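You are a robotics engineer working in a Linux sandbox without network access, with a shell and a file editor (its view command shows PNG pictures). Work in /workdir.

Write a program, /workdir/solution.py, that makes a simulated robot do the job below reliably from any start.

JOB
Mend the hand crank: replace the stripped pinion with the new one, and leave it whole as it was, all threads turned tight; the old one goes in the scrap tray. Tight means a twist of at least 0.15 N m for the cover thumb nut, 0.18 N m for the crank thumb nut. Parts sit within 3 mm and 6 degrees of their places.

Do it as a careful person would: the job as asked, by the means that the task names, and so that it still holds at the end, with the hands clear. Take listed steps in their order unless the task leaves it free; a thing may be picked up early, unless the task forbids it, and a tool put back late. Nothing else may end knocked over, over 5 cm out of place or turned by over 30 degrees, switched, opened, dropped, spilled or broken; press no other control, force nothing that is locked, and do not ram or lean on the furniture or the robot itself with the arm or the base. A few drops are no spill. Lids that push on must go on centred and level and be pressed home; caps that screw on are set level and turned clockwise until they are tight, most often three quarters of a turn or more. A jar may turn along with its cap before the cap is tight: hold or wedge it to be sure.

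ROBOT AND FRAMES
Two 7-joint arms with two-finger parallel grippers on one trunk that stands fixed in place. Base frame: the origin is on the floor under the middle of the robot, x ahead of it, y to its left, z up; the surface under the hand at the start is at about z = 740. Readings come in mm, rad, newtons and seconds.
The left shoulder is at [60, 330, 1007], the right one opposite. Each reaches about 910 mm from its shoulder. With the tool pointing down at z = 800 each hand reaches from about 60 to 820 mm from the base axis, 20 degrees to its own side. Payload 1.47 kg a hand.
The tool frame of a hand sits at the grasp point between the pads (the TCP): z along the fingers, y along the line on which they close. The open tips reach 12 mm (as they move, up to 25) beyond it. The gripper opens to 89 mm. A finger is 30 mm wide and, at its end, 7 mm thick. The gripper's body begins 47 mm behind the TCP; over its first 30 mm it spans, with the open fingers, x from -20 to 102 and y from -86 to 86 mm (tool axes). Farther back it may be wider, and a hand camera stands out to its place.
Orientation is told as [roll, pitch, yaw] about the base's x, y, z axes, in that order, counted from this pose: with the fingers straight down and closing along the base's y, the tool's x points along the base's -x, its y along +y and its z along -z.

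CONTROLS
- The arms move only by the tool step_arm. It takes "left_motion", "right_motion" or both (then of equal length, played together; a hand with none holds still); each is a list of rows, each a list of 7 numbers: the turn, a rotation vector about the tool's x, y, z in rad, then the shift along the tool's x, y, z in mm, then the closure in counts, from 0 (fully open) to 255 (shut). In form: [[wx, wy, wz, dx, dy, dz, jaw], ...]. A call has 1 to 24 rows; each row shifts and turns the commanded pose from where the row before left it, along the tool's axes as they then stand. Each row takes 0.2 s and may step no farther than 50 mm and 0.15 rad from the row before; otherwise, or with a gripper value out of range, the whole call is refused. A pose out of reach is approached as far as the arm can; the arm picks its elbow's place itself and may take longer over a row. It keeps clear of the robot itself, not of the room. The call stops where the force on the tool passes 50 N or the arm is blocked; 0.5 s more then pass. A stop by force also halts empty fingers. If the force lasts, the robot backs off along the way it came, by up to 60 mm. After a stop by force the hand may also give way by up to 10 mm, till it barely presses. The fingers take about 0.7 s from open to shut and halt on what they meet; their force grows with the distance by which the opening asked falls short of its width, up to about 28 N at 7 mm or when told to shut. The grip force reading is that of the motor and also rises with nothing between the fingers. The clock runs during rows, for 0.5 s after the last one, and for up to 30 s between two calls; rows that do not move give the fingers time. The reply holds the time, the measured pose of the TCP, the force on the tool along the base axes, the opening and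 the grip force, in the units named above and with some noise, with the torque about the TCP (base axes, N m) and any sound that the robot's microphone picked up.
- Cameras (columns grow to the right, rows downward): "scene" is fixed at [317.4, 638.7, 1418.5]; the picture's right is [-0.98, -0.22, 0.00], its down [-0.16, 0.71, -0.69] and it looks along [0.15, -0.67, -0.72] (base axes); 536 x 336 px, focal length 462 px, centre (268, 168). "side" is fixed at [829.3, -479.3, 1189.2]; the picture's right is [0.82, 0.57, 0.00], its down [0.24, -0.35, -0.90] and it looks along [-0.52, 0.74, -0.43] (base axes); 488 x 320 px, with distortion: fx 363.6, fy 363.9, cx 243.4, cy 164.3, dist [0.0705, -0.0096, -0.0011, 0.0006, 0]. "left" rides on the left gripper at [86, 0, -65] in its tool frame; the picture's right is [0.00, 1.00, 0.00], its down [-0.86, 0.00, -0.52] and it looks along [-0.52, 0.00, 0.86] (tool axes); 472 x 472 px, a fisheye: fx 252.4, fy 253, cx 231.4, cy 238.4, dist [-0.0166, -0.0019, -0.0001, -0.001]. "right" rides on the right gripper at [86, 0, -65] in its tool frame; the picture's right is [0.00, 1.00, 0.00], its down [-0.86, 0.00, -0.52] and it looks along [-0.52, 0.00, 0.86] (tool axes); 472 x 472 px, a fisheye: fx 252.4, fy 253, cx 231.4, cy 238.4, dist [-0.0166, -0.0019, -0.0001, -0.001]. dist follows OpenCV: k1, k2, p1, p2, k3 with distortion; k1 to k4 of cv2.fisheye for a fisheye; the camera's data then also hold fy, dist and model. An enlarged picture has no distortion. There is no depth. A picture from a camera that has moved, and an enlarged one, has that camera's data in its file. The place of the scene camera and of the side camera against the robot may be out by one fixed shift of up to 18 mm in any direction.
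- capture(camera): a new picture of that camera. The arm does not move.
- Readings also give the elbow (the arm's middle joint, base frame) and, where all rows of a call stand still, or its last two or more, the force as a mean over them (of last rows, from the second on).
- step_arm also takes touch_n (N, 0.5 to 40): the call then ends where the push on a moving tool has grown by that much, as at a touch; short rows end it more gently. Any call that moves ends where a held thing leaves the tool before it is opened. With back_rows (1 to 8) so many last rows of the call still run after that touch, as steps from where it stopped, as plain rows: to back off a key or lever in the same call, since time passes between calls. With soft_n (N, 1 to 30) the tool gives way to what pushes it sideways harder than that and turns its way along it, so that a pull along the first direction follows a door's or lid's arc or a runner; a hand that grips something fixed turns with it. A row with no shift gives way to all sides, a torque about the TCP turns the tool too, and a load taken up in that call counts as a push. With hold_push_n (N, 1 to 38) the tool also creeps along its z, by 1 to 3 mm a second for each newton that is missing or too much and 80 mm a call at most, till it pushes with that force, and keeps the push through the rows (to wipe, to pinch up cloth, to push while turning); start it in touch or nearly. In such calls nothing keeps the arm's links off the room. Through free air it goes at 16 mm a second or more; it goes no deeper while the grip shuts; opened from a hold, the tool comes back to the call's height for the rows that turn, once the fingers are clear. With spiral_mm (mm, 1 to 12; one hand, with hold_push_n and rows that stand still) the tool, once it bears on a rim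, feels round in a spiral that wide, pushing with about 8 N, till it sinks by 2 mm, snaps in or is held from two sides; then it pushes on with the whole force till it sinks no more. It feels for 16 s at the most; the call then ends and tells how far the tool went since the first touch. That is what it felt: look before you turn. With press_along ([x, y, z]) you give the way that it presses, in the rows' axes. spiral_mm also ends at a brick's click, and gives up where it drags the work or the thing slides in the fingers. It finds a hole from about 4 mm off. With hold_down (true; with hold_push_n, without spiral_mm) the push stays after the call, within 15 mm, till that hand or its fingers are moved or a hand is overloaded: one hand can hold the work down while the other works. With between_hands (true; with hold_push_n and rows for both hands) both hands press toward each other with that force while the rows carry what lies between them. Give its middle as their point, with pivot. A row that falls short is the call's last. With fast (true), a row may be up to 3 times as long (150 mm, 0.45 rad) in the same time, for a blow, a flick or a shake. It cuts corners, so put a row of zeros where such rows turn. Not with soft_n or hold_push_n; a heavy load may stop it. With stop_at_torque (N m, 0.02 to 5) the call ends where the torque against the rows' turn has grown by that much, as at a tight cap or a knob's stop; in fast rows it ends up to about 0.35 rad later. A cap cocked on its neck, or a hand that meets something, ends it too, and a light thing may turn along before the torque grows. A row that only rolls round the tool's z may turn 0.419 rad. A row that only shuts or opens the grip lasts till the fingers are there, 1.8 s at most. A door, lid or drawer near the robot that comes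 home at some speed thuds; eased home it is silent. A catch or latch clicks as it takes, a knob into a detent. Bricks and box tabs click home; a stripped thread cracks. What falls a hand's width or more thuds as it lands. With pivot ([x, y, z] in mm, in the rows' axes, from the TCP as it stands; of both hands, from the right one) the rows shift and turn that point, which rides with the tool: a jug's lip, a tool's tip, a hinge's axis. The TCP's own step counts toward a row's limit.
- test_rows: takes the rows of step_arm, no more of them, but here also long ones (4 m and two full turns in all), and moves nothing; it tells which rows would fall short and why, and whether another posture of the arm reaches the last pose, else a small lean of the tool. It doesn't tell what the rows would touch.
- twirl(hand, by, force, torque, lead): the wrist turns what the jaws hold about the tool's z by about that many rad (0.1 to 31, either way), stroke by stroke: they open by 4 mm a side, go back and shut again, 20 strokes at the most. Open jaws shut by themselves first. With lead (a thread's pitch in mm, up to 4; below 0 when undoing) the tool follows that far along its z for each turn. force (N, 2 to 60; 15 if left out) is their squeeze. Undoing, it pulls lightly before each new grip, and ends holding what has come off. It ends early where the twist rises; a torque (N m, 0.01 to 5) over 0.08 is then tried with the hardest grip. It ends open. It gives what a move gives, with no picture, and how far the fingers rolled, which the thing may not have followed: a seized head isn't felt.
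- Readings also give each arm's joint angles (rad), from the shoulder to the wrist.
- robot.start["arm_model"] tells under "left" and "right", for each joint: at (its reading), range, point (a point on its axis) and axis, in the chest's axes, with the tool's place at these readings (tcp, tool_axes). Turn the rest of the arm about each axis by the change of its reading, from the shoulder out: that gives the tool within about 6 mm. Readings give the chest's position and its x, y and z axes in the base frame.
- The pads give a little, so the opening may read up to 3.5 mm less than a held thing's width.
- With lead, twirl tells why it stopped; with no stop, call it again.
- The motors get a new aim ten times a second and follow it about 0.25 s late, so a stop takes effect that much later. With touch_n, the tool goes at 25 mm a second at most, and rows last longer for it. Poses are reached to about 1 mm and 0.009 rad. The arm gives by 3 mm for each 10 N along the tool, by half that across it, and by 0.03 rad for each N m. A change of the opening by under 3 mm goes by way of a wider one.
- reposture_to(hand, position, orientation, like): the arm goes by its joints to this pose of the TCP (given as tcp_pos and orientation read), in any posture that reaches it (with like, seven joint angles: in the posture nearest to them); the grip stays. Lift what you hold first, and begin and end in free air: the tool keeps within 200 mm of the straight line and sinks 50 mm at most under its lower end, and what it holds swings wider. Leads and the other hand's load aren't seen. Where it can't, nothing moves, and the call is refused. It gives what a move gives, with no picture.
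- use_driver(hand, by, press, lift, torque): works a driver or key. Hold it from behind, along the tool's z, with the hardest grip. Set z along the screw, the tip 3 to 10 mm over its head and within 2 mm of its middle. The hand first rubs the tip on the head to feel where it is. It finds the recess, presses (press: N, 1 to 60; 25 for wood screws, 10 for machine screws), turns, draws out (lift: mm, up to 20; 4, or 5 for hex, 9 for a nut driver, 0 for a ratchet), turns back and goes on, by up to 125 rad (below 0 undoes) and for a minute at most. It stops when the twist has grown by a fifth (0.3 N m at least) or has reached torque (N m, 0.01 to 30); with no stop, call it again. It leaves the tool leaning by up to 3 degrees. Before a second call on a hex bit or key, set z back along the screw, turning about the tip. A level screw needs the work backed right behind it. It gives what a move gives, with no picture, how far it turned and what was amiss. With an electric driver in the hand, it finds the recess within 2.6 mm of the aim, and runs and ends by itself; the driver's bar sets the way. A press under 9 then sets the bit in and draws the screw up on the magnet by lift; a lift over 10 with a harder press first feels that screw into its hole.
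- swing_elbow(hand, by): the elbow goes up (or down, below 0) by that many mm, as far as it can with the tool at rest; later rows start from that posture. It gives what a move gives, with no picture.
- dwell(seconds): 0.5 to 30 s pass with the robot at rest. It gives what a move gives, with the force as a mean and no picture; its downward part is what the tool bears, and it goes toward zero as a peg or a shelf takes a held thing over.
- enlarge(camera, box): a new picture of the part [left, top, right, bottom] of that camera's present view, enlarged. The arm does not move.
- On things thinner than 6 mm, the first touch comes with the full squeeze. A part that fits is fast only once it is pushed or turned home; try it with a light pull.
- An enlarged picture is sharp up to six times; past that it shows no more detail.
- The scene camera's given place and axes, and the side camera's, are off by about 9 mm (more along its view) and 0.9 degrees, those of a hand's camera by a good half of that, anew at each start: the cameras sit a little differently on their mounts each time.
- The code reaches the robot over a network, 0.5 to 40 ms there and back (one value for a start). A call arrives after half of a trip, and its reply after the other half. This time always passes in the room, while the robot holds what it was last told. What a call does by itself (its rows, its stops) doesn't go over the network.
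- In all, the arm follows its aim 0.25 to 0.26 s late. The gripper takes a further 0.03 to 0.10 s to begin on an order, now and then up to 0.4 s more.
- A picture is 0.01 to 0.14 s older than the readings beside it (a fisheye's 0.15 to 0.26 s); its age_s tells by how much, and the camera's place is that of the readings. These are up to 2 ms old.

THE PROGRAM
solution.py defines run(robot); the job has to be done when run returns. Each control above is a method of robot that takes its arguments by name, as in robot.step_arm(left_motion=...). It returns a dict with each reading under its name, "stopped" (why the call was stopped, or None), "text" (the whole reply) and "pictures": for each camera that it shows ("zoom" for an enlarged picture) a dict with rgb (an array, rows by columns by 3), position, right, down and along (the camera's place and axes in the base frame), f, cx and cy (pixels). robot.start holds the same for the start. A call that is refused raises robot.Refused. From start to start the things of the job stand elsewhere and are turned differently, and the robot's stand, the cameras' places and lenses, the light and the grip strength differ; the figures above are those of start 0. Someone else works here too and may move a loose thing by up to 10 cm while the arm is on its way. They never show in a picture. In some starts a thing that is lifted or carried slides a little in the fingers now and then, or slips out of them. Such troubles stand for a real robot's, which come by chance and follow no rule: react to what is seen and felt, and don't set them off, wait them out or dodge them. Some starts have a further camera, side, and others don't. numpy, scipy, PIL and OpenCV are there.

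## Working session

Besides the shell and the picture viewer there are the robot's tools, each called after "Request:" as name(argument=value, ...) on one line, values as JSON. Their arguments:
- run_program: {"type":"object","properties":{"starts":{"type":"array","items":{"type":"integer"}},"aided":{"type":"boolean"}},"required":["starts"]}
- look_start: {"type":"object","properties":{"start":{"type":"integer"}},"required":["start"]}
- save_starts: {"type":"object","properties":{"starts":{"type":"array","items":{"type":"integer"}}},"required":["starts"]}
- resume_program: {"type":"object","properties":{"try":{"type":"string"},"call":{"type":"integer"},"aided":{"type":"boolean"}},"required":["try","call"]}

Start 0 reads:
time_s: 0.0
left_tcp_pos: [378.7, 266.1, 1085.2]
left_orientation: [0.0, 0.0, 0.002]
left_ft_force: [-0.3, 0.3, 0.1]
left_wrist_torque: [-0.01, 0.0, 0.0]
left_grip_width: 88.7
left_finger_force: 0.1
left_joint angles: [1.166, -0.717, -0.649, 2.161, -0.408, 1.587, -2.501]
left_elbow: [25.5, 487.9, 1255.9]
right_tcp_pos: [385.9, -66.7, 1058.9]
right_orientation: [0.0, 0.0, 0.0]
right_ft_force: [1.2, -0.1, 0.3]
right_wrist_torque: [-0.02, 0.01, -0.01]
right_grip_width: 88.8
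right_finger_force: 0.0
right_joint angles: [0.658, -0.204, 0.021, 1.995, 0.003, 1.351, -2.466]
right_elbow: [53.1, -334.0, 1303.4]
chest position: [-0.1, -0.2, 1006.9]
chest axes: [[1.0, 0.0004, 0.0], [-0.0004, 1.0, 0.0], [0.0, 0.0, 1.0]]
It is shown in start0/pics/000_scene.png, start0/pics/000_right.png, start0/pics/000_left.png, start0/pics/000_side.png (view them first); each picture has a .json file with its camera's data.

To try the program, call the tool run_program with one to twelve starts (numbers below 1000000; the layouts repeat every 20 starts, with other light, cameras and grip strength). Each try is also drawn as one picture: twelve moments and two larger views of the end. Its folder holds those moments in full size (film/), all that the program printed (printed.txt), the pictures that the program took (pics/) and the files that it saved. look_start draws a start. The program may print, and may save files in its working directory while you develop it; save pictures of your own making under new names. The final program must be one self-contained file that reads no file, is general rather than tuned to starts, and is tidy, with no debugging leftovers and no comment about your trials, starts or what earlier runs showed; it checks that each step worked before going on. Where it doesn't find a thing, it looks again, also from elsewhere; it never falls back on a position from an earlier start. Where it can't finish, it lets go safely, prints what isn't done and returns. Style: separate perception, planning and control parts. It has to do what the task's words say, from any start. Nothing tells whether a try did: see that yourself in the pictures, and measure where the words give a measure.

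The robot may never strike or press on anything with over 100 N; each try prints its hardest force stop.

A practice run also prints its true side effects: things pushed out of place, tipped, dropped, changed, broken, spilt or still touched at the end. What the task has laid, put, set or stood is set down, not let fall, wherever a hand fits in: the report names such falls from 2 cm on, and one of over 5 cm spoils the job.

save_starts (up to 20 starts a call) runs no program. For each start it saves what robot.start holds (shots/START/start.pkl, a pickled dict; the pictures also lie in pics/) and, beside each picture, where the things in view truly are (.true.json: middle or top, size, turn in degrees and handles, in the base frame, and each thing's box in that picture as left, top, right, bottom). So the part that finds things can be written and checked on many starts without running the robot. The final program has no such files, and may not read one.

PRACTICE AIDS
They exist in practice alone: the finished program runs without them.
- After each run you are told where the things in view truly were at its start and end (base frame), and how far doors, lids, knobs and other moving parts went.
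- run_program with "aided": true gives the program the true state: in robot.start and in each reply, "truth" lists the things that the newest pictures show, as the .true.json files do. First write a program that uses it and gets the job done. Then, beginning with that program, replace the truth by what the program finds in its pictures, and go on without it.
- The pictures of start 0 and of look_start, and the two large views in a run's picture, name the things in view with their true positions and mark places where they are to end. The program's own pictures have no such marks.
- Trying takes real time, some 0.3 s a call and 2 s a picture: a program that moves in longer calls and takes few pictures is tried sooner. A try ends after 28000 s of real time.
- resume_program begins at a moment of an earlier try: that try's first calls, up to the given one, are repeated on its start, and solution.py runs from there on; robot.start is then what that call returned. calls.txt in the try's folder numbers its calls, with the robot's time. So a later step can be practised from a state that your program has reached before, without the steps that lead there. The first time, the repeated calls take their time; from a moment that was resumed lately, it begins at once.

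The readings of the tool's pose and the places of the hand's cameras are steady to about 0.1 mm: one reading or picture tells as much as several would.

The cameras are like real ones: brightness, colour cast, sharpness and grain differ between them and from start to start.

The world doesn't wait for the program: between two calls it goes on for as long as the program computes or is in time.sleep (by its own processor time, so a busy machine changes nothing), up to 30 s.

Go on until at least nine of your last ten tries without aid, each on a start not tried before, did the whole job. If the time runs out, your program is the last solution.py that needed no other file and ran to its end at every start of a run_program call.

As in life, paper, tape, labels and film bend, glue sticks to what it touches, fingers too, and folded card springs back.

```bash
cd /workdir; ls -laR . | head -50; cat start0/pics/*.json; nproc; free -g; python3 -V; pip list 2>/dev/null
```

```text
.:
total 16
drwxr-xr-x  4 agent agent 4096 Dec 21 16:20 .
drwxr-xr-x 22 root  root  4096 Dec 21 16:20 ..
drwxr-xr-x  2 agent agent 4096 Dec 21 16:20 pics
drwxr-xr-x  3 agent agent 4096 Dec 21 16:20 start0

./pics:
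total 8
drwxr-xr-x 2 agent agent 4096 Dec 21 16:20 .
drwxr-xr-x 4 agent agent 4096 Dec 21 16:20 ..

./start0:
total 12
drwxr-xr-x 3 agent agent 4096 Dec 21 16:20 .
drwxr-xr-x 4 agent agent 4096 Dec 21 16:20 ..
drwxr-xr-x 2 agent agent 4096 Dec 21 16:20 pics

./start0/pics:
total 1064
drwxr-xr-x 2 agent agent   4096 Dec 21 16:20 .
drwxr-xr-x 3 agent agent   4096 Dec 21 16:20 ..
-rw-r--r-- 1 agent agent    271 Jan  1  1970 000_left.json
-rw-r--r-- 1 agent agent 291938 Jan  1  1970 000_left.png
-rw-r--r-- 1 agent agent    271 Jan  1  1970 000_right.json
-rw-r--r-- 1 agent agent 283900 Jan  1  1970 000_right.png
-rw-r--r-- 1 agent agent    196 Jan  1  1970 000_scene.json
-rw-r--r-- 1 agent agent 257987 Jan  1  1970 000_scene.png
-rw-r--r-- 1 agent agent    274 Jan  1  1970 000_side.json
-rw-r--r-- 1 agent agent 224758 Jan  1  1970 000_side.png
{"position": [292.5, 266.5, 1149.0], "right": [-0.0005, 1.0, 0.0002], "down": [0.8566, 0.0003, 0.5159], "along": [0.5159, 0.0005, -0.8566], "f": 252.4, "cx": 231.4, "cy": 238.4, "fy": 253.0, "dist": [-0.0166, -0.0019, -0.0001, -0.001], "model": "fisheye", "age_s": 0.222}{"position": [299.5, -67.2, 1123.5], "right": [-0.0005, 1.0, -0.0003], "down": [0.8561, 0.0005, 0.5169], "along": [0.5169, 0.0001, -0.8561], "f": 252.4, "cx": 231.4, "cy": 238.4, "fy": 253.0, "dist": [-0.0166, -0.0019, -0.0001, -0.001], "model": "fisheye", "age_s": 0.17}{"position": [317.4, 638.7, 1418.5], "right": [-0.9755, -0.2198, 0.0], "down": [-0.1589, 0.7051, -0.691], "along": [0.1519, -0.6741, -0.7228], "f": 461.6, "cx": 268.0, "cy": 168.0, "age_s": 0.093}{"position": [829.3, -479.3, 1189.2], "right": [0.8209, 0.5711, 0.0], "down": [0.243, -0.3494, -0.9049], "along": [-0.5168, 0.7429, -0.4256], "f": 363.6, "cx": 243.4, "cy": 164.3, "fy": 363.9, "dist": [0.0705, -0.0096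, -0.0011, 0.0006, 0], "model": "radial", "age_s": 0.103}2
               total        used        free      shared  buff/cache   available
Mem:               3           0           3           0           0           3
Swap:              0           0           0
Python 3.13.15
```

View /workdir/start0/pics/000_scene.png

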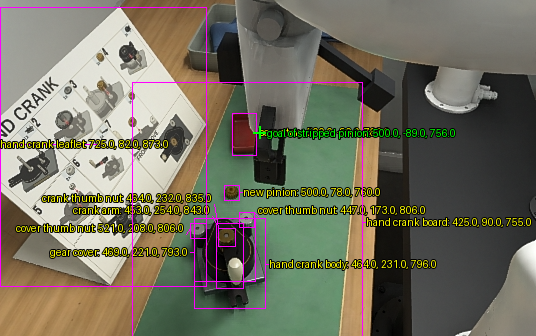

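View /workdir/start0/pics/000_right.png

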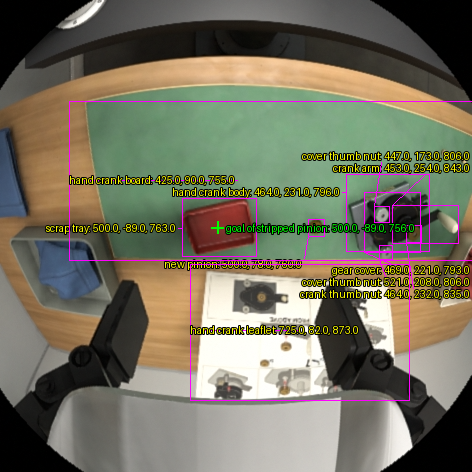

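View /workdir/start0/pics/000_left.png

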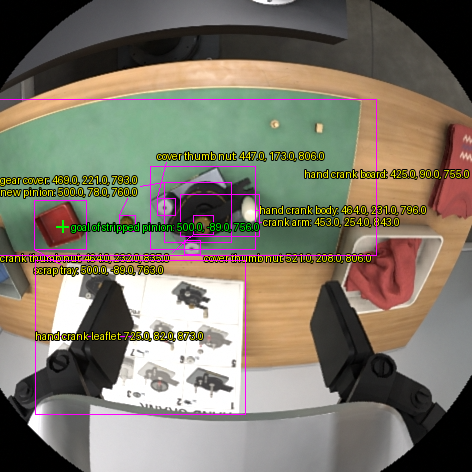

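View /workdir/start0/pics/000_side.png

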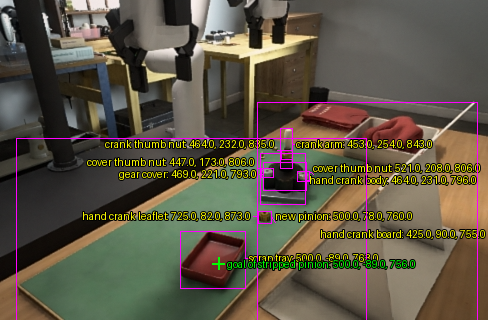

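Request:
save_starts(starts=[0,1,2,3,4,5,6,7,8,9,10,11,12,13,14,15,16,17,18,19])

```text
shots/0: start.pkl, pics/000_scene.true.json, pics/000_right.true.json, pics/000_left.true.json, pics/000_side.true.json
shots/1: start.pkl, pics/000_scene.true.json, pics/000_right.true.json, pics/000_left.true.json, pics/000_side.true.json
shots/2: start.pkl, pics/000_scene.true.json, pics/000_right.true.json, pics/000_left.true.json, pics/000_side.true.json
shots/3: start.pkl, pics/000_scene.true.json, pics/000_right.true.json, pics/000_left.true.json, pics/000_side.true.json
shots/4: start.pkl, pics/000_scene.true.json, pics/000_right.true.json, pics/000_left.true.json, pics/000_side.true.json
shots/5: start.pkl, pics/000_scene.true.json, pics/000_right.true.json, pics/000_left.true.json, pics/000_side.true.json
shots/6: start.pkl, pics/000_scene.true.json, pics/000_right.true.json, pics/000_left.true.json, pics/000_side.true.json
shots/7: start.pkl, pics/000_scene.true.json, pics/000_right.true.json, pics/000_left.true.json, pics/000_side.true.json
shots/8: start.pkl, pics/000_scene.true.json, pics/000_right.true.json, pics/000_left.true.json, pics/000_side.true.json
shots/9: start.pkl, pics/000_scene.true.json, pics/000_right.true.json, pics/000_left.true.json, pics/000_side.true.json
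shots/10: start.pkl, pics/000_scene.true.json, pics/000_right.true.json, pics/000_left.true.json, pics/000_side.true.json
shots/11: start.pkl, pics/000_scene.true.json, pics/000_right.true.json, pics/000_left.true.json, pics/000_side.true.json
shots/12: start.pkl, pics/000_scene.true.json, pics/000_right.true.json, pics/000_left.true.json, pics/000_side.true.json
shots/13: start.pkl, pics/000_scene.true.json, pics/000_right.true.json, pics/000_left.true.json, pics/000_side.true.json
shots/14: start.pkl, pics/000_scene.true.json, pics/000_right.true.json, pics/000_left.true.json, pics/000_side.true.json
shots/15: start.pkl, pics/000_scene.true.json, pics/000_right.true.json, pics/000_left.true.json, pics/000_side.true.json
shots/16: start.pkl, pics/000_scene.true.json, pics/000_right.true.json, pics/000_left.true.json, pics/000_side.true.json
shots/17: start.pkl, pics/000_scene.true.json, pics/000_right.true.json, pics/000_left.true.json, pics/000_side.true.json
shots/18: start.pkl, pics/000_scene.true.json, pics/000_right.true.json, pics/000_left.true.json, pics/000_side.true.json
shots/19: start.pkl, pics/000_scene.true.json, pics/000_right.true.json, pics/000_left.true.json, pics/000_side.true.json
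```

```bash
cd /workdir; ls shots shots/0 shots/0/* pics; for f in shots/0/pics/*left*.true.json; do echo $f; cat $f; echo; done
```

```text
shots/0/start.pkl

pics:

shots:
0
1
10
11
12
13
14
15
16
17
18
19
2
3
4
5
6
7
8
9

shots/0:
pics
start.pkl

shots/0/pics:
000_left.json
000_left.png
000_left.true.json
000_right.json
000_right.png
000_right.true.json
000_scene.json
000_scene.png
000_scene.true.json
000_side.json
000_side.png
000_side.true.json
shots/0/pics/000_left.true.json
{"time_s": 0.0, "things": [{"name": "hand crank body", "centre": [464.0, 231.0, 796.0], "size": [168.0, 100.0, 88.0], "yaw": -64.0, "tilt": 0, "foot_top_z": [752.0, 840.0], "box": [150, 166, 255, 249]}, {"name": "new pinion", "centre": [500.0, 78.0, 760.0], "size": [24.0, 24.0, 16.0], "yaw": 137.0, "tilt": 0, "foot_top_z": [752.0, 768.0], "box": [119, 215, 135, 231]}, {"name": "gear cover", "centre": [469.0, 221.0, 793.0], "size": [109.0, 99.0, 34.0], "yaw": -64.0, "tilt": 0, "foot_top_z": [776.0, 810.0], "box": [164, 182, 231, 242]}, {"name": "crank arm", "centre": [453.0, 254.0, 843.0], "size": [114.0, 26.0, 63.0], "yaw": -64.0, "tilt": 0, "foot_top_z": [812.0, 875.0], "box": [180, 194, 259, 236]}, {"name": "cover thumb nut", "centre": [447.0, 173.0, 806.0], "size": [25.0, 25.0, 14.0], "yaw": -64.0, "tilt": 0, "foot_top_z": [799.0, 813.0], "box": [157, 198, 175, 215]}, {"name": "cover thumb nut", "centre": [521.0, 208.0, 806.0], "size": [25.0, 25.0, 14.0], "yaw": -64.0, "tilt": 0, "foot_top_z": [799.0, 813.0], "box": [184, 240, 200, 254]}, {"name": "crank thumb nut", "centre": [464.0, 232.0, 835.0], "size": [27.0, 27.0, 14.0], "yaw": -64.0, "tilt": 0, "foot_top_z": [828.0, 842.0], "box": [193, 215, 213, 234]}, {"name": "scrap", "top": [500.0, -89.0, 756.0], "size": [104.0, 74.0], "yaw": 104.0},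 {"name": "scrap tray", "centre": [500.0, -89.0, 763.0], "size": [110.0, 80.0, 22.0], "yaw": 104.0, "tilt": 0, "foot_top_z": [752.0, 774.0], "box": [34, 200, 86, 249]}, {"name": "hand crank board", "centre": [425.0, 90.0, 755.0], "size": [800.0, 310.0, 31.0], "yaw": -90.0, "tilt": 0, "foot_top_z": [740.0, 771.0], "box": [-29, 99, 376, 255]}, {"name": "hand crank leaflet", "centre": [725.0, 82.0, 873.0], "size": [420.0, 193.0, 265.0], "yaw": -96.0, "tilt": 0, "foot_top_z": [740.0, 1005.0], "box": [35, 260, 245, 414]}]}
```

```bash
cd /workdir; cat > sum.py <<'E'
import json,glob,pickle
import numpy as np
for s in range(20):
    th={}
    for f in glob.glob(f'shots/{s}/pics/*.true.json'):
        for t in json.load(open(f))['things']:
            th[(t['name'],tuple(t.get('centre',t.get('top'))))]=t
    st=pickle.load(open(f'shots/{s}/start.pkl','rb'))
    print('---',s,list(st['pictures']),st['left_tcp_pos'],st['right_tcp_pos'],st['chest position'] if 'chest position' in st else '')
    for k in sorted(th):
        if k[0]=='scrap':continue
        t=th[k];print('   ',k[0],k[1],t['size'],t['yaw'])
st=pickle.load(open(f'shots/0/start.pkl','rb'))
for k,v in st.items():
    if k!='pictures':print(k,':',v)
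print({k:(v if k!='rgb' else v.shape) for k,v in st['pictures']['left'].items()})
E
python3 sum.py
```

```text
--- 0 ['scene', 'right', 'left', 'side'] [378.7, 266.1, 1085.2] [385.9, -66.7, 1058.9] [-0.1, -0.2, 1006.9]
    cover thumb nut (447.0, 173.0, 806.0) [25.0, 25.0, 14.0] -64.0
    cover thumb nut (521.0, 208.0, 806.0) [25.0, 25.0, 14.0] -64.0
    crank arm (453.0, 254.0, 843.0) [114.0, 26.0, 63.0] -64.0
    crank thumb nut (464.0, 232.0, 835.0) [27.0, 27.0, 14.0] -64.0
    gear cover (469.0, 221.0, 793.0) [109.0, 99.0, 34.0] -64.0
    hand crank board (425.0, 90.0, 755.0) [800.0, 310.0, 31.0] -90.0
    hand crank body (464.0, 231.0, 796.0) [168.0, 100.0, 88.0] -64.0
    hand crank leaflet (725.0, 82.0, 873.0) [420.0, 193.0, 265.0] -96.0
    new pinion (500.0, 78.0, 760.0) [24.0, 24.0, 16.0] 137.0
    scrap tray (500.0, -89.0, 763.0) [110.0, 80.0, 22.0] 104.0
--- 1 ['scene', 'right', 'left', 'side'] [402.8, 227.6, 1068.5] [451.1, -103.9, 1006.0] [0.2, 0.1, 1007.2]Traceback (most recent call last):
  File "/workdir/sum.py", line 12, in <module>
    t=th[k];print('   ',k[0],k[1],t['size'],t['yaw'])
                                  ~^^^^^^^^
KeyError: 'size'
```

```bash
cd /workdir; cat > mont.py <<'E'
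import sys
from PIL import Image
def mont(files,out,cols=3,scale=1.0):
    ims=[Image.open(f).convert('RGB') for f in files]
    ims=[i.resize((int(i.width*scale),int(i.height*scale)),Image.LANCZOS) for i in ims]
    w=max(i.width for i in ims);h=max(i.height for i in ims)
    rows=(len(ims)+cols-1)//cols
    M=Image.new('RGB',(w*cols,h*rows))
    for k,i in enumerate(ims):M.paste(i,((k%cols)*w,(k//cols)*h))
    M.save(out)
if __name__=='__main__':
    mont(sys.argv[4:],sys.argv[1],int(sys.argv[2]),float(sys.argv[3]))
E
mkdir -p v; python3 mont.py v/a.png 4 0.9 $(for i in $(seq 0 19); do echo shots/$i/pics/000_scene.png; done)
```

```text
(no output)
```

View /workdir/v/a.png

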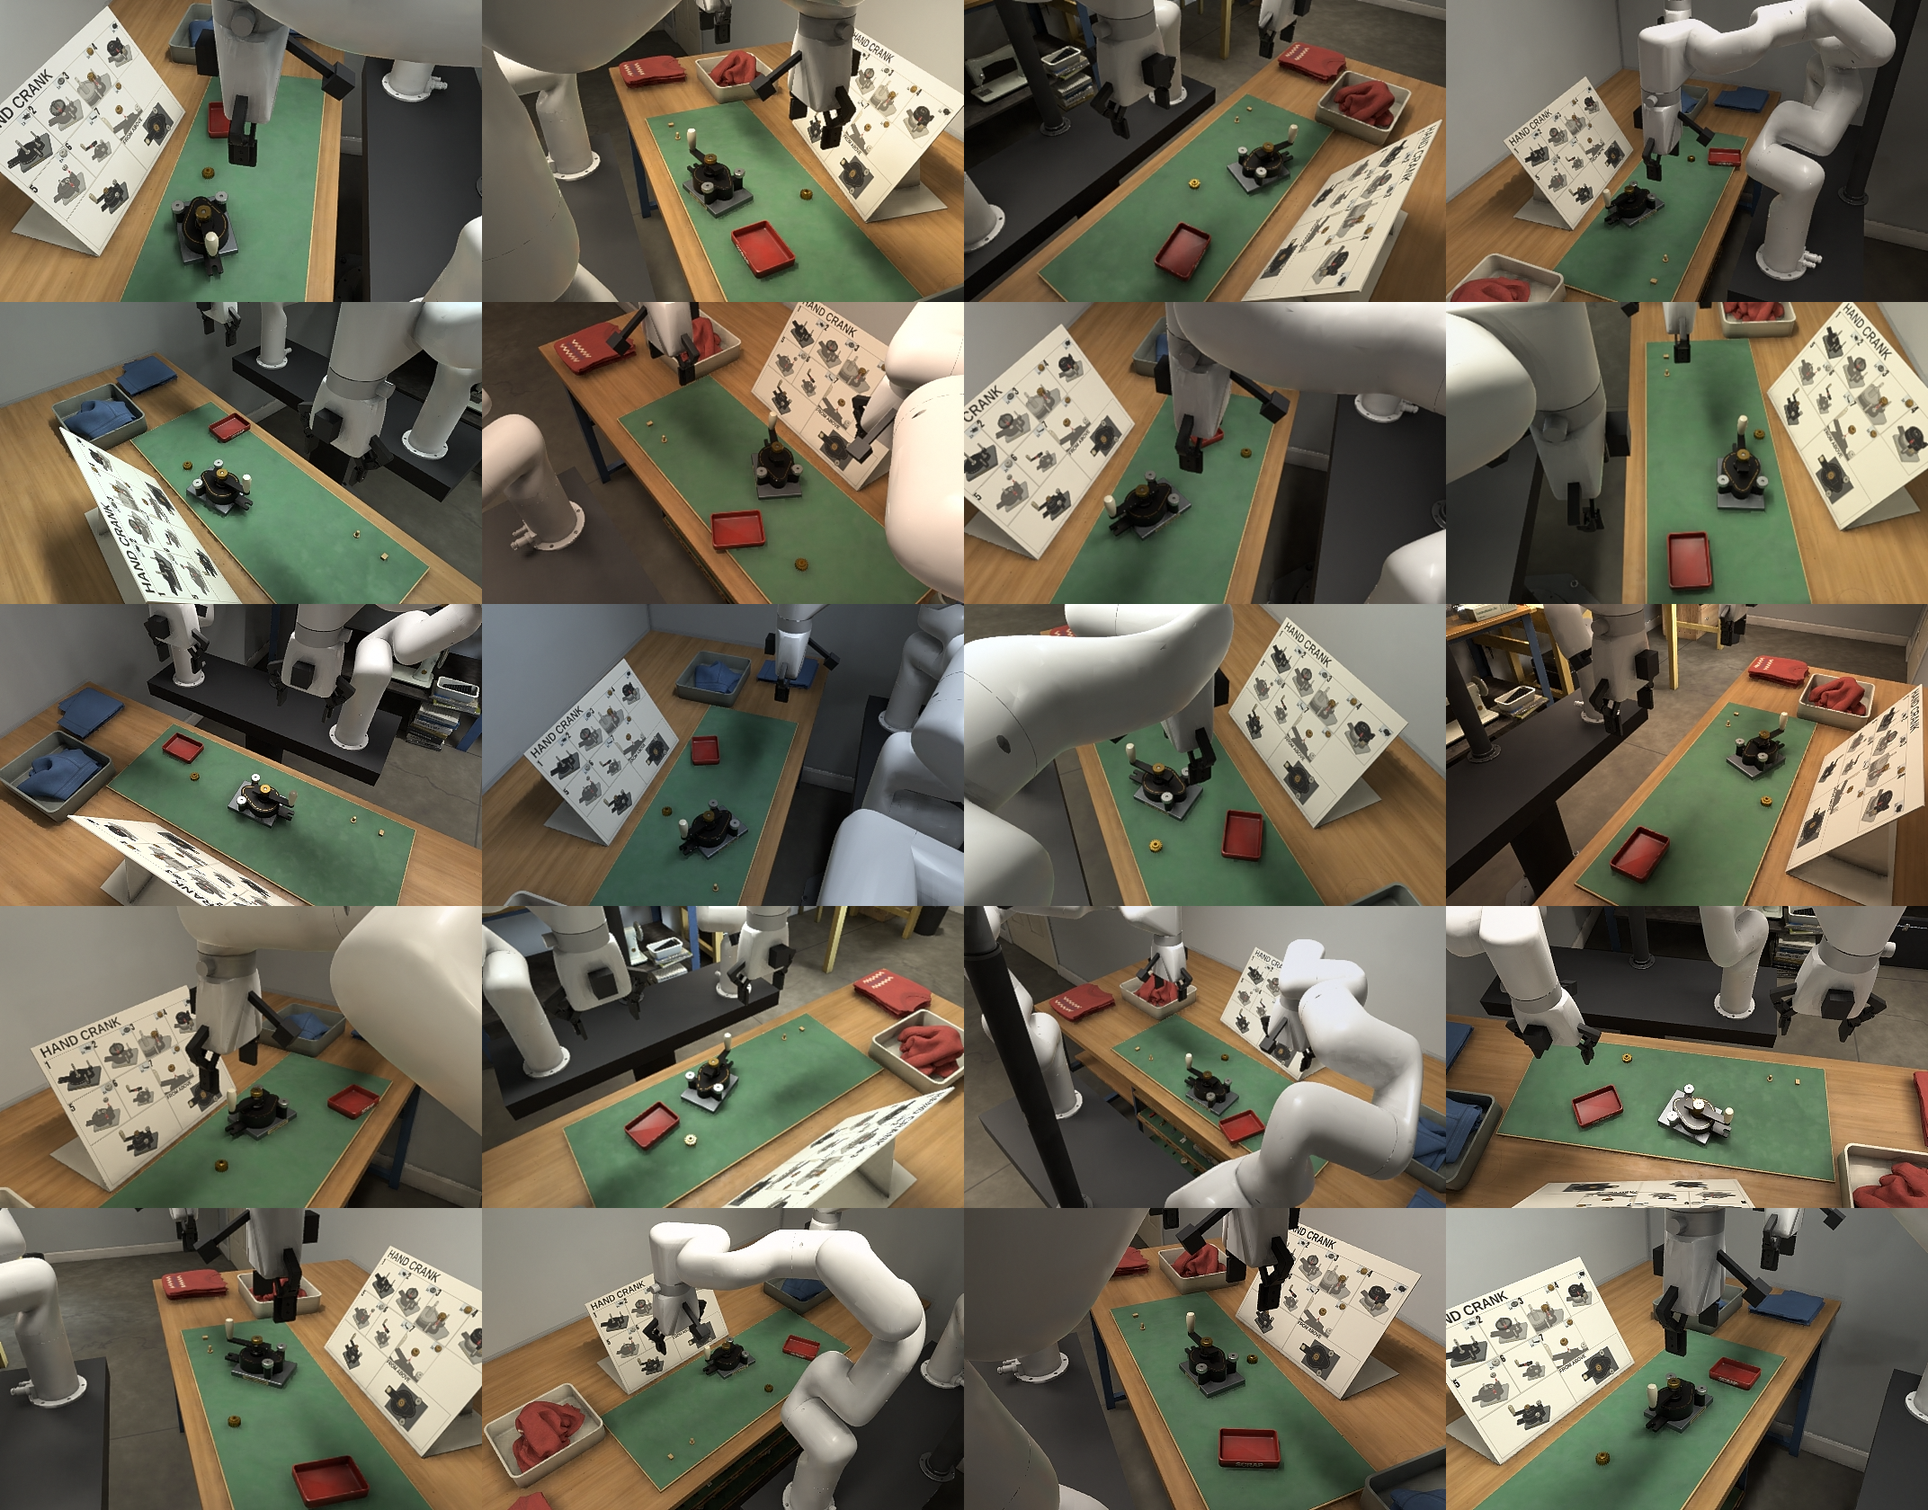

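```bash
cd /workdir; cat > sum.py <<'E'
import json,glob,pickle
import numpy as np
for s in range(20):
    th={}
    for f in glob.glob(f'shots/{s}/pics/*.true.json'):
        for t in json.load(open(f))['things']:
            th[(t['name'],tuple(t.get('centre',t.get('top',[0]))))]=t
    st=pickle.load(open(f'shots/{s}/start.pkl','rb'))
    print('---',s,list(st['pictures']),st['left_tcp_pos'],st['right_tcp_pos'],st['left_orientation'],st['right_orientation'])
    o=''
    for k in sorted(th):
        if k[0]=='scrap':continue
        t=th[k]
        if 'size' not in t: o+=str(t);continue
        o+=f" | {k[0].replace('hand crank ','').replace('thumb ','')} {[int(x) for x in k[1]]} {t['yaw']:.0f}"
        if s<4: o+=str([int(x) for x in t['size']])
    print(o)
st=pickle.load(open(f'shots/0/start.pkl','rb'))
for k,v in st.items():
    if k not in('pictures','text'):print(k,':',v)
print({k:(v if k!='rgb' else v.shape) for k,v in st['pictures']['left'].items()})
E
python3 sum.py
```

```text
--- 0 ['scene', 'right', 'left', 'side'] [378.7, 266.1, 1085.2] [385.9, -66.7, 1058.9] [0.0, 0.0, 0.002] [0.0, 0.0, 0.0]
 | cover nut [447, 173, 806] -64[25, 25, 14] | cover nut [521, 208, 806] -64[25, 25, 14] | crank arm [453, 254, 843] -64[114, 26, 63] | crank nut [464, 232, 835] -64[27, 27, 14] | gear cover [469, 221, 793] -64[109, 99, 34] | board [425, 90, 755] -90[800, 310, 31] | body [464, 231, 796] -64[168, 100, 88] | leaflet [725, 82, 873] -96[420, 193, 265] | new pinion [500, 78, 760] 137[24, 24, 16] | scrap tray [500, -89, 763] 104[110, 80, 22]
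--- 1 ['scene', 'right', 'left', 'side'] [402.8, 227.6, 1068.5] [451.1, -103.9, 1006.0] [0.0, 0.0, 0.001] [0.0, 0.0, 0.002]
{'name': 'blue shorts', 'centre': [596.0, -445.0, 771.0], 'corners': [[527.0, -523.0, 754.0], [708.0, -513.0, 760.0], [660.0, -371.0, 751.0], [542.0, -350.0, 782.0]], 'top_z': 826.0, 'box': [-29, 237, 12, 291]} | cover nut [317, 47, 806] -74[25, 25, 14] | cover nut [396, 70, 806] -74[25, 25, 14] | crank arm [337, 127, 843] -74[114, 26, 63] | crank nut [344, 103, 835] -74[27, 27, 14] | gear cover [348, 91, 793] -74[109, 99, 34] | board [425, 90, 755] -90[800, 310, 31] | body [344, 102, 796] -74[168, 100, 88] | leaflet [727, 93, 873] -98[420, 193, 265] | new pinion [527, 5, 760] -40[24, 24, 16] | scrap tray [370, -106, 763] -86[110, 80, 22]
--- 2 ['scene', 'right', 'left', 'side'] [428.8, 322.4, 1042.6] [385.9, -66.1, 1058.8] [0.0, 0.0, 0.002] [0.0, 0.0, 0.0]
 | cover nut [441, 190, 806] -114[25, 25, 14] | cover nut [516, 156, 806] -114[25, 25, 14] | crank arm [508, 238, 843] -114[114, 26, 63] | crank nut [498, 215, 835] -114[27, 27, 14] | gear cover [492, 204, 793] -114[109, 99, 34] | board [425, 90, 755] -90[800, 310, 31] | body [497, 214, 796] -114[168, 100, 88] | leaflet [734, 101, 873] -92[420, 193, 265] | new pinion [385, 64, 760] 17[24, 24, 16]{'name': 'red t-shirt', 'centre': [615.0, 626.0, 776.0], 'corners': [[519.0, 684.0, 754.0], [610.0, 513.0, 752.0], [709.0, 600.0, 748.0], [626.0, 719.0, 749.0]], 'top_z': 852.0, 'box': [331, 226, 426, 320]} | scrap tray [482, -96, 763] 99[110, 80, 22]
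--- 3 ['scene', 'right', 'left', 'side'] [329.5, 430.4, 1045.8] [462.8, 2.2, 1102.6] [0.0, 0.0, 0.002] [0.0, 0.0, 0.0]
 | cover nut [434, 286, 806] -115[25, 25, 14] | cover nut [508, 251, 806] -115[25, 25, 14] | crank arm [501, 333, 843] -115[114, 26, 63] | crank nut [490, 310, 835] -115[27, 27, 14] | gear cover [485, 299, 793] -115[109, 99, 34] | board [425, 190, 755] -90[800, 310, 31] | body [490, 309, 796] -115[168, 100, 88] | leaflet [721, 218, 873] -87[420, 193, 265] | new pinion [419, 3, 760] -56[24, 24, 16] | scrap tray [314, -38, 763] -165[110, 80, 22]
--- 4 ['scene', 'right', 'left', 'side'] [574.8, 335.5, 1025.4] [429.5, -171.8, 1023.4] [0.0, 0.0, 0.002] [0.0, 0.0, 0.0]
 | cover nut [613, 44, 806] -76 | cover nut [693, 64, 806] -76 | crank arm [636, 123, 843] -76 | crank nut [642, 99, 835] -76 | gear cover [645, 87, 793] -76 | board [575, 140, 755] -90 | body [642, 98, 796] -76 | leaflet [859, 126, 873] -94 | new pinion [657, -46, 760] 118 | scrap tray [469, -93, 763] 180
--- 5 ['scene', 'right', 'left', 'side'] [369.3, 279.4, 1072.2] [540.2, -84.5, 1028.1] [0.0, 0.0, 0.0] [0.0, 0.0, 0.0]
{'name': 'blue shorts', 'centre': [646.0, -395.0, 771.0], 'corners': [[577.0, -473.0, 754.0], [758.0, -463.0, 760.0], [710.0, -321.0, 751.0], [592.0, -300.0, 782.0]], 'top_z': 826.0, 'box': [-15, 264, 26, 312]} | cover nut [482, 132, 806] -122 | cover nut [551, 89, 806] -122 | crank arm [554, 171, 843] -122 | crank nut [541, 149, 835] -122 | gear cover [534, 139, 793] -122 | grey mending basket [660, -394, 770] -90 | board [475, 140, 755] -90 | body [540, 149, 796] -122 | leaflet [767, 193, 873] -93 | new pinion [421, -69, 760] 14 | scrap tray [365, 70, 763] 148
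--- 6 ['scene', 'right', 'left', 'side'] [387.0, 254.0, 1084.8] [389.3, -42.1, 1057.6] [0.0, 0.0, 0.0] [0.0, 0.0, 0.0]
 | cover nut [472, 176, 806] -122 | cover nut [541, 132, 806] -122 | crank arm [544, 214, 843] -122 | crank nut [531, 193, 835] -122 | gear cover [525, 182, 793] -122 | board [475, 140, 755] -90 | body [531, 192, 796] -122 | new pinion [367, -40, 760] 161 | scrap tray [497, -83, 763] 138
--- 7 ['scene', 'right', 'left', 'side'] [509.7, 300.0, 1012.1] [381.6, -88.2, 1097.8] [0.0, 0.0, 0.002] [0.0, 0.0, 0.0]
 | cover nut [585, 101, 806] -96 | cover nut [667, 93, 806] -96 | crank arm [633, 167, 843] -96 | crank nut [631, 142, 835] -96 | gear cover [629, 130, 793] -95 | board [575, 240, 755] -90 | body [631, 141, 796] -96 | leaflet [878, 229, 873] -79 | new pinion [696, 261, 760] -60 | scrap tray [505, -50, 763] -90
--- 8 ['scene', 'right', 'left', 'side'] [384.6, 257.1, 1077.4] [387.8, -55.3, 1085.5] [0.0, 0.0, 0.002] [0.0, 0.0, 0.0]
 | cover nut [412, 170, 806] -87 | cover nut [494, 174, 806] -87 | crank arm [449, 243, 843] -87 | crank nut [450, 218, 835] -87 | gear cover [451, 206, 793] -87 | board [462, 190, 755] -90 | body [450, 217, 796] -87 | leaflet [731, 201, 873] -90 | new pinion [463, -4, 760] 178 | scrap tray [392, -100, 763] -90
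--- 9 ['scene', 'right', 'left', 'side'] [204.9, 703.4, 1019.8] [388.3, 50.4, 1054.2] [0.0, 0.0, 0.0] [0.0, 0.0, 0.0]
 | cover nut [432, 296, 806] -121 | cover nut [502, 253, 806] -121 | crank arm [504, 335, 843] -121 | crank nut [491, 314, 835] -121 | folded red t-shirt [465, 900, 771] -89 | folded red t-shirt [475, 905, 750] -91 | gear cover [484, 303, 793] -121 | board [525, 190, 755] -90 | body [490, 313, 796] -121 | new pinion [622, 276, 760] 21 | scrap tray [608, 28, 763] 113
--- 10 ['scene', 'right', 'left', 'side'] [423.2, 186.6, 1027.2] [373.9, -116.6, 1101.6] [0.0, 0.0, 0.0] [0.0, 0.0, 0.002]
 | cover nut [376, 30, 806] -53 | cover nut [442, 79, 806] -53 | crank arm [366, 111, 843] -53 | crank nut [381, 91, 835] -53 | gear cover [389, 81, 793] -53 | board [425, 90, 755] -90 | body [382, 90, 796] -53 | leaflet [749, 79, 873] -89 | new pinion [321, -44, 760] 45 | scrap tray [499, -95, 763] 58
--- 11 ['scene', 'right', 'left', 'side'] [470.6, 450.5, 1036.1] [462.2, -24.2, 1040.9] [0.0, 0.0, 0.0] [0.0, 0.0, 0.0]
 | cover nut [567, 298, 806] -115 | cover nut [642, 263, 806] -115 | crank arm [635, 345, 843] -115 | crank nut [624, 322, 835] -115 | gear cover [619, 311, 793] -115 | board [575, 190, 755] -90 | body [624, 321, 796] -115 | new pinion [688, 164, 760] 25 | scrap tray [505, -100, 763] -90
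--- 12 ['scene', 'right', 'left', 'side'] [532.9, 323.8, 1029.0] [434.7, -158.7, 1016.1] [0.0, 0.0, 0.002] [0.0, 0.0, 0.002]
 | cover nut [575, 67, 806] -103 | cover nut [655, 49, 806] -103 | crank arm [631, 127, 843] -103 | crank nut [625, 103, 835] -103 | gear cover [623, 91, 793] -103 | board [575, 140, 755] -90 | body [625, 102, 796] -103 | leaflet [842, 215, 873] -90 | new pinion [604, 263, 760] -168 | scrap tray [468, -89, 763] -104
--- 13 ['scene', 'right', 'left', 'side'] [445.4, 126.5, 1025.4] [417.4, -199.4, 1069.9] [0.0, 0.0, 0.0] [0.0, 0.0, 0.0]
 | cover nut [398, -43, 806] -64 | cover nut [471, -7, 806] -64 | crank arm [403, 39, 843] -64 | crank nut [414, 16, 835] -64 | gear cover [420, 5, 793] -64 | board [475, 40, 755] -90 | body [415, 15, 796] -64 | leaflet [785, 21, 873] -89 | new pinion [530, -123, 760] 124 | scrap tray [445, -178, 763] -77
--- 14 ['scene', 'right', 'left', 'side'] [413.1, 209.1, 1041.8] [418.4, -197.9, 1029.9] [0.0, 0.0, 0.0] [0.0, 0.0, 0.0]
 | cover nut [354, -12, 806] -85 | cover nut [436, -5, 806] -85 | crank arm [389, 62, 843] -85 | crank nut [391, 37, 835] -85 | gear cover [392, 25, 793] -85 | board [475, 40, 755] -90 | body [391, 36, 796] -85 | leaflet [781, 68, 873] -101 | new pinion [558, 115, 760] 89 | scrap tray [361, -126, 763] 161
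--- 15 ['scene', 'right', 'left', 'side'] [450.3, 447.5, 1104.5] [492.7, 0.2, 1003.6] [0.0, 0.0, 0.0] [0.0, 0.0, 0.0]
{'name': 'blue shorts', 'centre': [596.0, -345.0, 771.0], 'corners': [[527.0, -423.0, 754.0], [708.0, -413.0, 760.0], [660.0, -271.0, 751.0], [542.0, -250.0, 782.0]], 'top_z': 826.0, 'box': [-37, 213, -5, 268]} | cover nut [424, 236, 806] -110 | cover nut [502, 209, 806] -110 | crank arm [487, 290, 843] -110 | crank nut [478, 266, 835] -110 | gear cover [474, 254, 793] -110 | grey mending basket [610, -344, 770] -90 | board [425, 190, 755] -90 | body [478, 265, 796] -110 | leaflet [732, 179, 873] -80 | new pinion [322, 52, 760] -29 | scrap tray [478, 16, 763] 124
--- 16 ['scene', 'right', 'left', 'side'] [391.5, 363.4, 1057.5] [462.8, -8.1, 1064.5] [0.0, 0.0, 0.002] [0.0, 0.0, 0.0]
 | cover nut [530, 213, 806] -42 | cover nut [585, 274, 806] -42 | crank arm [504, 291, 843] -42 | crank nut [523, 274, 835] -42 | gear cover [532, 266, 793] -42 | board [525, 140, 755] -90 | body [524, 274, 796] -42 | new pinion [423, 97, 760] 100 | scrap tray [539, -100, 763] 178
--- 17 ['scene', 'right', 'left', 'side'] [459.7, 400.9, 1056.3] [450.6, -105.7, 1053.7] [0.0, 0.0, 0.0] [0.0, 0.0, 0.0]
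{'name': 'blue shorts', 'centre': [646.0, -345.0, 771.0], 'corners': [[577.0, -423.0, 754.0], [758.0, -413.0, 760.0], [710.0, -271.0, 751.0], [592.0, -250.0, 782.0]], 'top_z': 826.0, 'box': [-38, 238, -4, 288]} | cover nut [497, 129, 806] -95 | cover nut [578, 122, 806] -95 | crank arm [544, 196, 843] -95 | crank nut [542, 171, 835] -95 | gear cover [540, 159, 793] -95 | grey mending basket [660, -344, 770] -90 | board [475, 190, 755] -90 | body [541, 170, 796] -95 | leaflet [747, 266, 873] -89 | new pinion [376, 143, 760] -145 | scrap tray [427, -67, 763] -156
--- 18 ['scene', 'right', 'left', 'side'] [370.6, 277.4, 1083.8] [381.3, -89.0, 1082.4] [0.0, 0.0, 0.0] [0.0, 0.0, 0.0]
 | cover nut [380, 95, 806] -82 | cover nut [461, 106, 806] -82 | crank arm [411, 171, 843] -82 | crank nut [414, 146, 835] -82 | gear cover [416, 134, 793] -82 | board [425, 140, 755] -90 | body [415, 145, 796] -82 | leaflet [718, 169, 873] -83 | new pinion [533, 142, 760] 13 | scrap tray [388, -110, 763] -26
--- 19 ['scene', 'right', 'left', 'side'] [446.5, 121.2, 1054.6] [426.0, -180.8, 1082.3] [0.0, 0.0, 0.0] [0.0, -0.001, 0.0]
 | cover nut [516, -49, 806] -94 | cover nut [598, -55, 806] -94 | crank arm [562, 19, 843] -94 | crank nut [560, -6, 835] -94 | gear cover [559, -19, 793] -94 | board [575, 40, 755] -90 | body [560, -7, 796] -94 | new pinion [607, 179, 760] -179 | scrap tray [503, -203, 763] 180
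stopped : None
time_s : 0.0
left_tcp_pos : [378.7, 266.1, 1085.2]
left_orientation : [0.0, 0.0, 0.002]
left_ft_force : [-0.3, 0.3, 0.1]
left_wrist_torque : [-0.01, 0.0, 0.0]
left_grip_width : 88.7
left_finger_force : 0.1
left_joint angles : [1.166, -0.717, -0.649, 2.161, -0.408, 1.587, -2.501]
left_elbow : [25.5, 487.9, 1255.9]
right_tcp_pos : [385.9, -66.7, 1058.9]
right_orientation : [0.0, 0.0, 0.0]
right_ft_force : [1.2, -0.1, 0.3]
right_wrist_torque : [-0.02, 0.01, -0.01]
right_grip_width : 88.8
right_finger_force : 0.0
right_joint angles : [0.658, -0.204, 0.021, 1.995, 0.003, 1.351, -2.466]
right_elbow : [53.1, -334.0, 1303.4]
chest position : [-0.1, -0.2, 1006.9]
chest axes : [[1.0, 0.0004, 0.0], [-0.0004, 1.0, 0.0], [0.0, 0.0, 1.0]]
arm_model : {'left': {'at': [1.16553, -0.71681, -0.64874, 2.16054, -0.40788, 1.5872, -2.50175], 'range': [[-3.05433, 3.05433], [-2.02458, 2.05949], [-3.05433, 3.05433], [-0.05236, 3.15905], [-3.05433, 3.05433], [-1.65806, 3.10669], [-3.05433, 3.05433]], 'point': [[60.0, 330.0, 0.0], [60.0, 330.0, 0.0], [-15.9, 506.9, 220.9], [25.7, 490.4, 248.4], [318.0, 311.4, 324.9], [318.0, 311.4, 324.9], [378.9, 266.1, 227.9]], 'axis': [[0.0, 0.0, -1.0], [0.919, 0.3942, 0.0], [0.259, -0.6038, -0.7539], [0.5527, 0.7328, -0.397], [-0.8024, 0.5966, -0.0158], [0.5967, 0.8025, -0.0003], [0.0007, -0.0001, 1.0]], 'slides': [False, False, False, False, False, False, False], 'tcp': [378.8, 266.1, 78.1], 'tool_axes': [[-1.0, -0.0005, 0.0007], [-0.0005, 1.0, 0.0001], [-0.0007, 0.0001, -1.0]]}, 'right': {'at': [0.65729, -0.20508, 0.02007, 1.99491, 0.00384, 1.35176, -2.4658], 'range': [[-3.05433, 3.05433], [-2.02458, 2.05949], [-3.05433, 3.05433], [-0.05236, 3.15905], [-3.05433, 3.05433], [-1.65806, 3.10669], [-3.05433, 3.05433]], 'point': [[60.0, -330.0, 0.0],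 [60.0, -330.0, 0.0], [12.8, -366.5, 286.9], [52.8, -334.2, 297.5], [326.5, -114.2, 298.8], [326.5, -114.2, 298.8], [385.8, -66.7, 201.8]], 'axis': [[0.0, 0.0, 1.0], [-0.6109, 0.7917, 0.0], [-0.1612, -0.1244, 0.979], [-0.6264, 0.7795, -0.0041], [0.7614, 0.6108, -0.2173], [-0.6258, 0.78, -0.0004], [0.0003, -0.0003, -1.0]], 'slides': [False, False, False, False, False, False, False], 'tcp': [385.9, -66.8, 52.0], 'tool_axes': [[-1.0, -0.0004, -0.0003], [-0.0004, 1.0, -0.0003], [0.0003, -0.0003, -1.0]]}}
{'position': array([ 292.5,  266.5, 1149. ]), 'right': array([-5.e-04,  1.e+00,  2.e-04]), 'down': array([8.566e-01, 3.000e-04, 5.159e-01]), 'along': array([ 5.159e-01,  5.000e-04, -8.566e-01]), 'f': 252.4, 'cx': 231.4, 'cy': 238.4, 'fy': 253.0, 'dist': array([-0.0166, -0.0019, -0.0001, -0.001 ]), 'model': 'fisheye', 'age_s': 0.222, 'rgb': (472, 472, 3)}
```

```bash
cd /workdir; cat > base.py <<'E'
import numpy as np, cv2, pickle, os
from scipy.spatial.transform import Rotation as Rot
R0=np.diag([-1.,1.,-1.])
def rotz(a): return Rot.from_euler('z',a).as_matrix()
def tool(yaw=0,pitch=0,roll=0): return rotz(yaw)@Rot.from_euler('xy',[roll,pitch]).as_matrix()@R0
class Arm:
    def __init__(s,robot,hand):
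        s.r=robot;s.h=hand;s.last=robot.start;s.jaw=0
    def pose(s):
        return np.array(s.last[s.h+'_tcp_pos'],float),Rot.from_euler('xyz',s.last[s.h+'_orientation']).as_matrix()@R0
    def show(s,tag=''):
        l=s.last;h=s.h
        print(tag,'t',l['time_s'],'p',l[h+'_tcp_pos'],'o',l[h+'_orientation'],'F',l[h+'_ft_force'],'T',l[h+'_wrist_torque'],'w',l[h+'_grip_width'],l[h+'_finger_force'],'j7',l[h+'_joint angles'][6],'STOP' if l['stopped'] else '',l['stopped'] or '')
    def step(s,rows,**k):
        s.last=s.r.step_arm(**{s.h+'_motion':[[float(x) for x in r] for r in rows]},**k);return s.last
    def rows(s,p,R,step=40,rot=.14):
        p0,Ra=s.pose();rv=Rot.from_matrix(Ra.T@R).as_rotvec()
        n=int(max(1,np.ceil(np.linalg.norm(p-p0)/step),np.ceil(np.linalg.norm(rv)/rot)))
        out=[]
        for i in range(n):
            Ri=Ra@Rot.from_rotvec(rv*i/n).as_matrix()
            out.append([*(rv/n),*(Ri.T@(p-p0)/n),s.jaw])
        return out
    def go(s,p,R=None,step=40,**k):
        p=np.array(p,float)
        if R is None:R=s.pose()[1]
        rows=s.rows(p,R,step)
        for i in range(0,len(rows),24):
            s.step(rows[i:i+24],**k)
            if s.last['stopped']:break
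        return s.last
    def grip(s,jaw):
        s.jaw=jaw;return s.step([[0]*6+[jaw]])
E
cat > prog.py <<'E'
def run(robot):
    print(os.getcwd(),os.path.exists('/workdir/base.py'))
    print([m for m in dir(robot) if not m.startswith('_')])
    print(robot.start.get('truth'))
    L=Arm(robot,'left')
    r=robot.enlarge(camera='scene',box=[0,40,130,170]);print(r['text']);print({k:(v if k!='rgb' else v.shape) for k,v in r['pictures']['zoom'].items()})
    L.go([520,82,1020],tool(0,-0.45));L.show();print(L.last['text']);print(list(L.last['pictures']))
    robot.capture(camera='left')
    for b in [[120,120,350,350],[110,130,240,260],[230,130,360,260],[110,220,240,350],[230,220,360,350]]:
        r=robot.enlarge(camera='left',box=b)
    print({k:(v if k!='rgb' else v.shape) for k,v in r['pictures']['zoom'].items()})
    L.go([464,231,960],tool(0));L.show()
    r=robot.capture(camera='left');print(r['text'])
    r=robot.enlarge(camera='left',box=[130,120,330,320])
    L.go([520,231,900],tool(0));L.show()
    r=robot.enlarge(camera='left',box=[130,60,330,260])
    r=robot.enlarge(camera='side',box=[240,120,330,220])
    r=robot.enlarge(camera='scene',box=[180,170,290,320])
    L.go([300,400,860],tool(0));L.show()
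    r=robot.enlarge(camera='left',box=[130,120,330,320])
E
cat base.py prog.py > solution.py
```

```text
(no output)
```

Request:
run_program(starts=[0], aided=true)

```text
start 0: the program ran to its end; ended at 7 s after 17 calls; force stops 0; side effects: none; picture: runs/002_start0/film.png
truly, at the start (base frame, mm): hand crank body middle [464.0, 231.0, 796.0], turned -64.0 degrees; new pinion middle [500.0, 78.0, 760.0], turned 137.0 degrees; gear cover middle [469.0, 221.0, 793.0], turned -64.0 degrees; crank arm middle [453.0, 254.0, 843.0], turned -64.0 degrees; cover thumb nut middle [447.0, 173.0, 806.0], turned -64.0 degrees; cover thumb nut middle [521.0, 208.0, 806.0], turned -64.0 degrees; crank thumb nut middle [464.0, 232.0, 835.0], turned -64.0 degrees; scrap top [500.0, -89.0, 756.0], turned 104.0 degrees; scrap tray middle [500.0, -89.0, 763.0], turned 104.0 degrees; hand crank board middle [425.0, 90.0, 755.0], turned -90.0 degrees; hand crank leaflet middle [725.0, 82.0, 873.0], turned -96.0 degrees
truly, at the end (base frame, mm): hand crank body middle [464.0, 231.0, 796.0], turned -64.0 degrees; new pinion middle [500.0, 78.0, 760.0], turned 137.0 degrees; gear cover middle [469.0, 221.0, 793.0], turned -64.0 degrees; crank arm middle [453.0, 254.0, 843.0], turned -64.0 degrees; cover thumb nut middle [447.0, 173.0, 806.0], turned -64.0 degrees; cover thumb nut middle [521.0, 208.0, 806.0], turned -64.0 degrees; crank thumb nut middle [464.0, 232.0, 835.0], turned -64.0 degrees; scrap top [500.0, -89.0, 756.0], turned 104.0 degrees; scrap tray middle [500.0, -89.0, 763.0], turned 104.0 degrees; hand crank board middle [425.0, 90.0, 755.0], turned -90.0 degrees; cream mending basket middle [610.0, 624.0, 770.0], turned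 -90.0 degrees; red t-shirt middle [615.0, 626.0, 776.0]; folded red t-shirt middle [365.0, 800.0, 771.0], turned -89.0 degrees; folded red t-shirt middle [375.0, 805.0, 750.0], turned -91.0 degrees; hand crank leaflet middle [725.0, 82.0, 873.0], turned -96.0 degrees
umb nut', 'centre': [464.0, 232.0, 835.0], 'size': [27.0, 27.0, 14.0], 'yaw': -64.0, 'tilt': 0, 'foot_top_z': [828.0, 842.0]}, {'name': 'scrap', 'top': [500.0, -89.0, 756.0], 'size': [104.0, 74.0], 'yaw': 104.0}, {'name': 'scrap tray', 'centre': [500.0, -89.0, 763.0], 'size': [110.0, 80.0, 22.0], 'yaw': 104.0, 'tilt': 0, 'foot_top_z': [752.0, 774.0]}, {'name': 'hand crank board', 'centre': [425.0, 90.0, 755.0], 'size': [800.0, 310.0, 31.0], 'yaw': -90.0, 'tilt': 0, 'foot_top_z': [740.0, 771.0]}, {'name': 'hand crank leaflet', 'centre': [725.0, 82.0, 873.0], 'size': [420.0, 193.0, 265.0], 'yaw': -96.0, 'tilt': 0, 'foot_top_z': [740.0, 1005.0]}]
2.58 times; it has an f, cx and cy of its own
{'position': array([ 317.4,  638.7, 1418.5]), 'right': array([-0.9755, -0.2198,  0.    ]), 'down': array([-0.1589,  0.7051, -0.691 ]), 'along': array([ 0.1519, -0.6741, -0.7228]), 'f': 1193.0, 'cx': 692.7, 'cy': 330.8, 'age_s': 0.086, 'rgb': (336, 536, 3)}
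 t 2.1 p [519.0, 81.4, 1019.5] o [0.004, -0.447, -0.002] F [-0.4, -0.7, -0.4] T [0.04, 0.02, 0.0] w 88.7 0.0 j7 -2.265  
time_s: 2.1
left_tcp_pos: [519.0, 81.4, 1019.5]
left_orientation: [0.004, -0.447, -0.002]
left_ft_force: [-0.4, -0.7, -0.4]
left_wrist_torque: [0.04, 0.02, 0.0]
left_grip_width: 88.7
left_finger_force: 0.0
left_joint angles: [1.299, -0.141, -0.696, 2.136, -0.48, 0.789, -2.265]
left_elbow: [92.0, 338.3, 1303.4]
right_tcp_pos: [386.0, -66.9, 1058.8]
right_orientation: [0.0, 0.0, 0.0]
right_ft_force: [-0.5, -0.5, 0.9]
right_wrist_torque: [0.01, 0.01, 0.0]
right_grip_width: 88.8
right_finger_force: 0.1
right_joint angles: [0.658, -0.204, 0.021, 1.995, 0.003, 1.351, -2.466]
right_elbow: [53.1, -334.0, 1303.4]
left joints allow a turn about the tool's z of: [1.047, -5.411]
chest position: [-0.1, -0.3, 1006.9]
chest axes: [[1.0, -0.0001, 0.0], [0.0001, 1.0, 0.0001], [0.0, -0.0001, 1.0]]
[]
{'position': array([ 413.5,   81.7, 1039.7]), 'right': array([5.e-04, 1.e+00, 1.e-04]), 'down': array([ 5.465e-01, -3.000e-04,  8.375e-01]), 'along': array([ 8.375e-01, -4.000e-04, -5.465e-01]), 'f': 765.6, 'cx': 4.2, 'cy': 64.2, 'age_s': 0.229, 'rgb': (472, 472, 3)}
 t 3.8 p [465.6, 231.3, 960.7] o [-0.011, -0.005, -0.003] F [0.3, 0.0, 1.1] T [0.0, -0.02, 0.01] w 88.7 0.1 j7 -2.691  
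taken
 t 5.2 p [519.0, 231.9, 898.9] o [0.008, 0.003, 0.002] F [0.1, 1.0, 0.1] T [0.0, -0.03, -0.02] w 88.7 0.1 j7 -3.056  
 t 7.2 p [298.8, 399.2, 859.6] o [-0.003, -0.004, 0.0] F [0.4, -0.6, 0.0] T [-0.01, 0.0, 0.02] w 88.7 0.1 j7 -2.838
```

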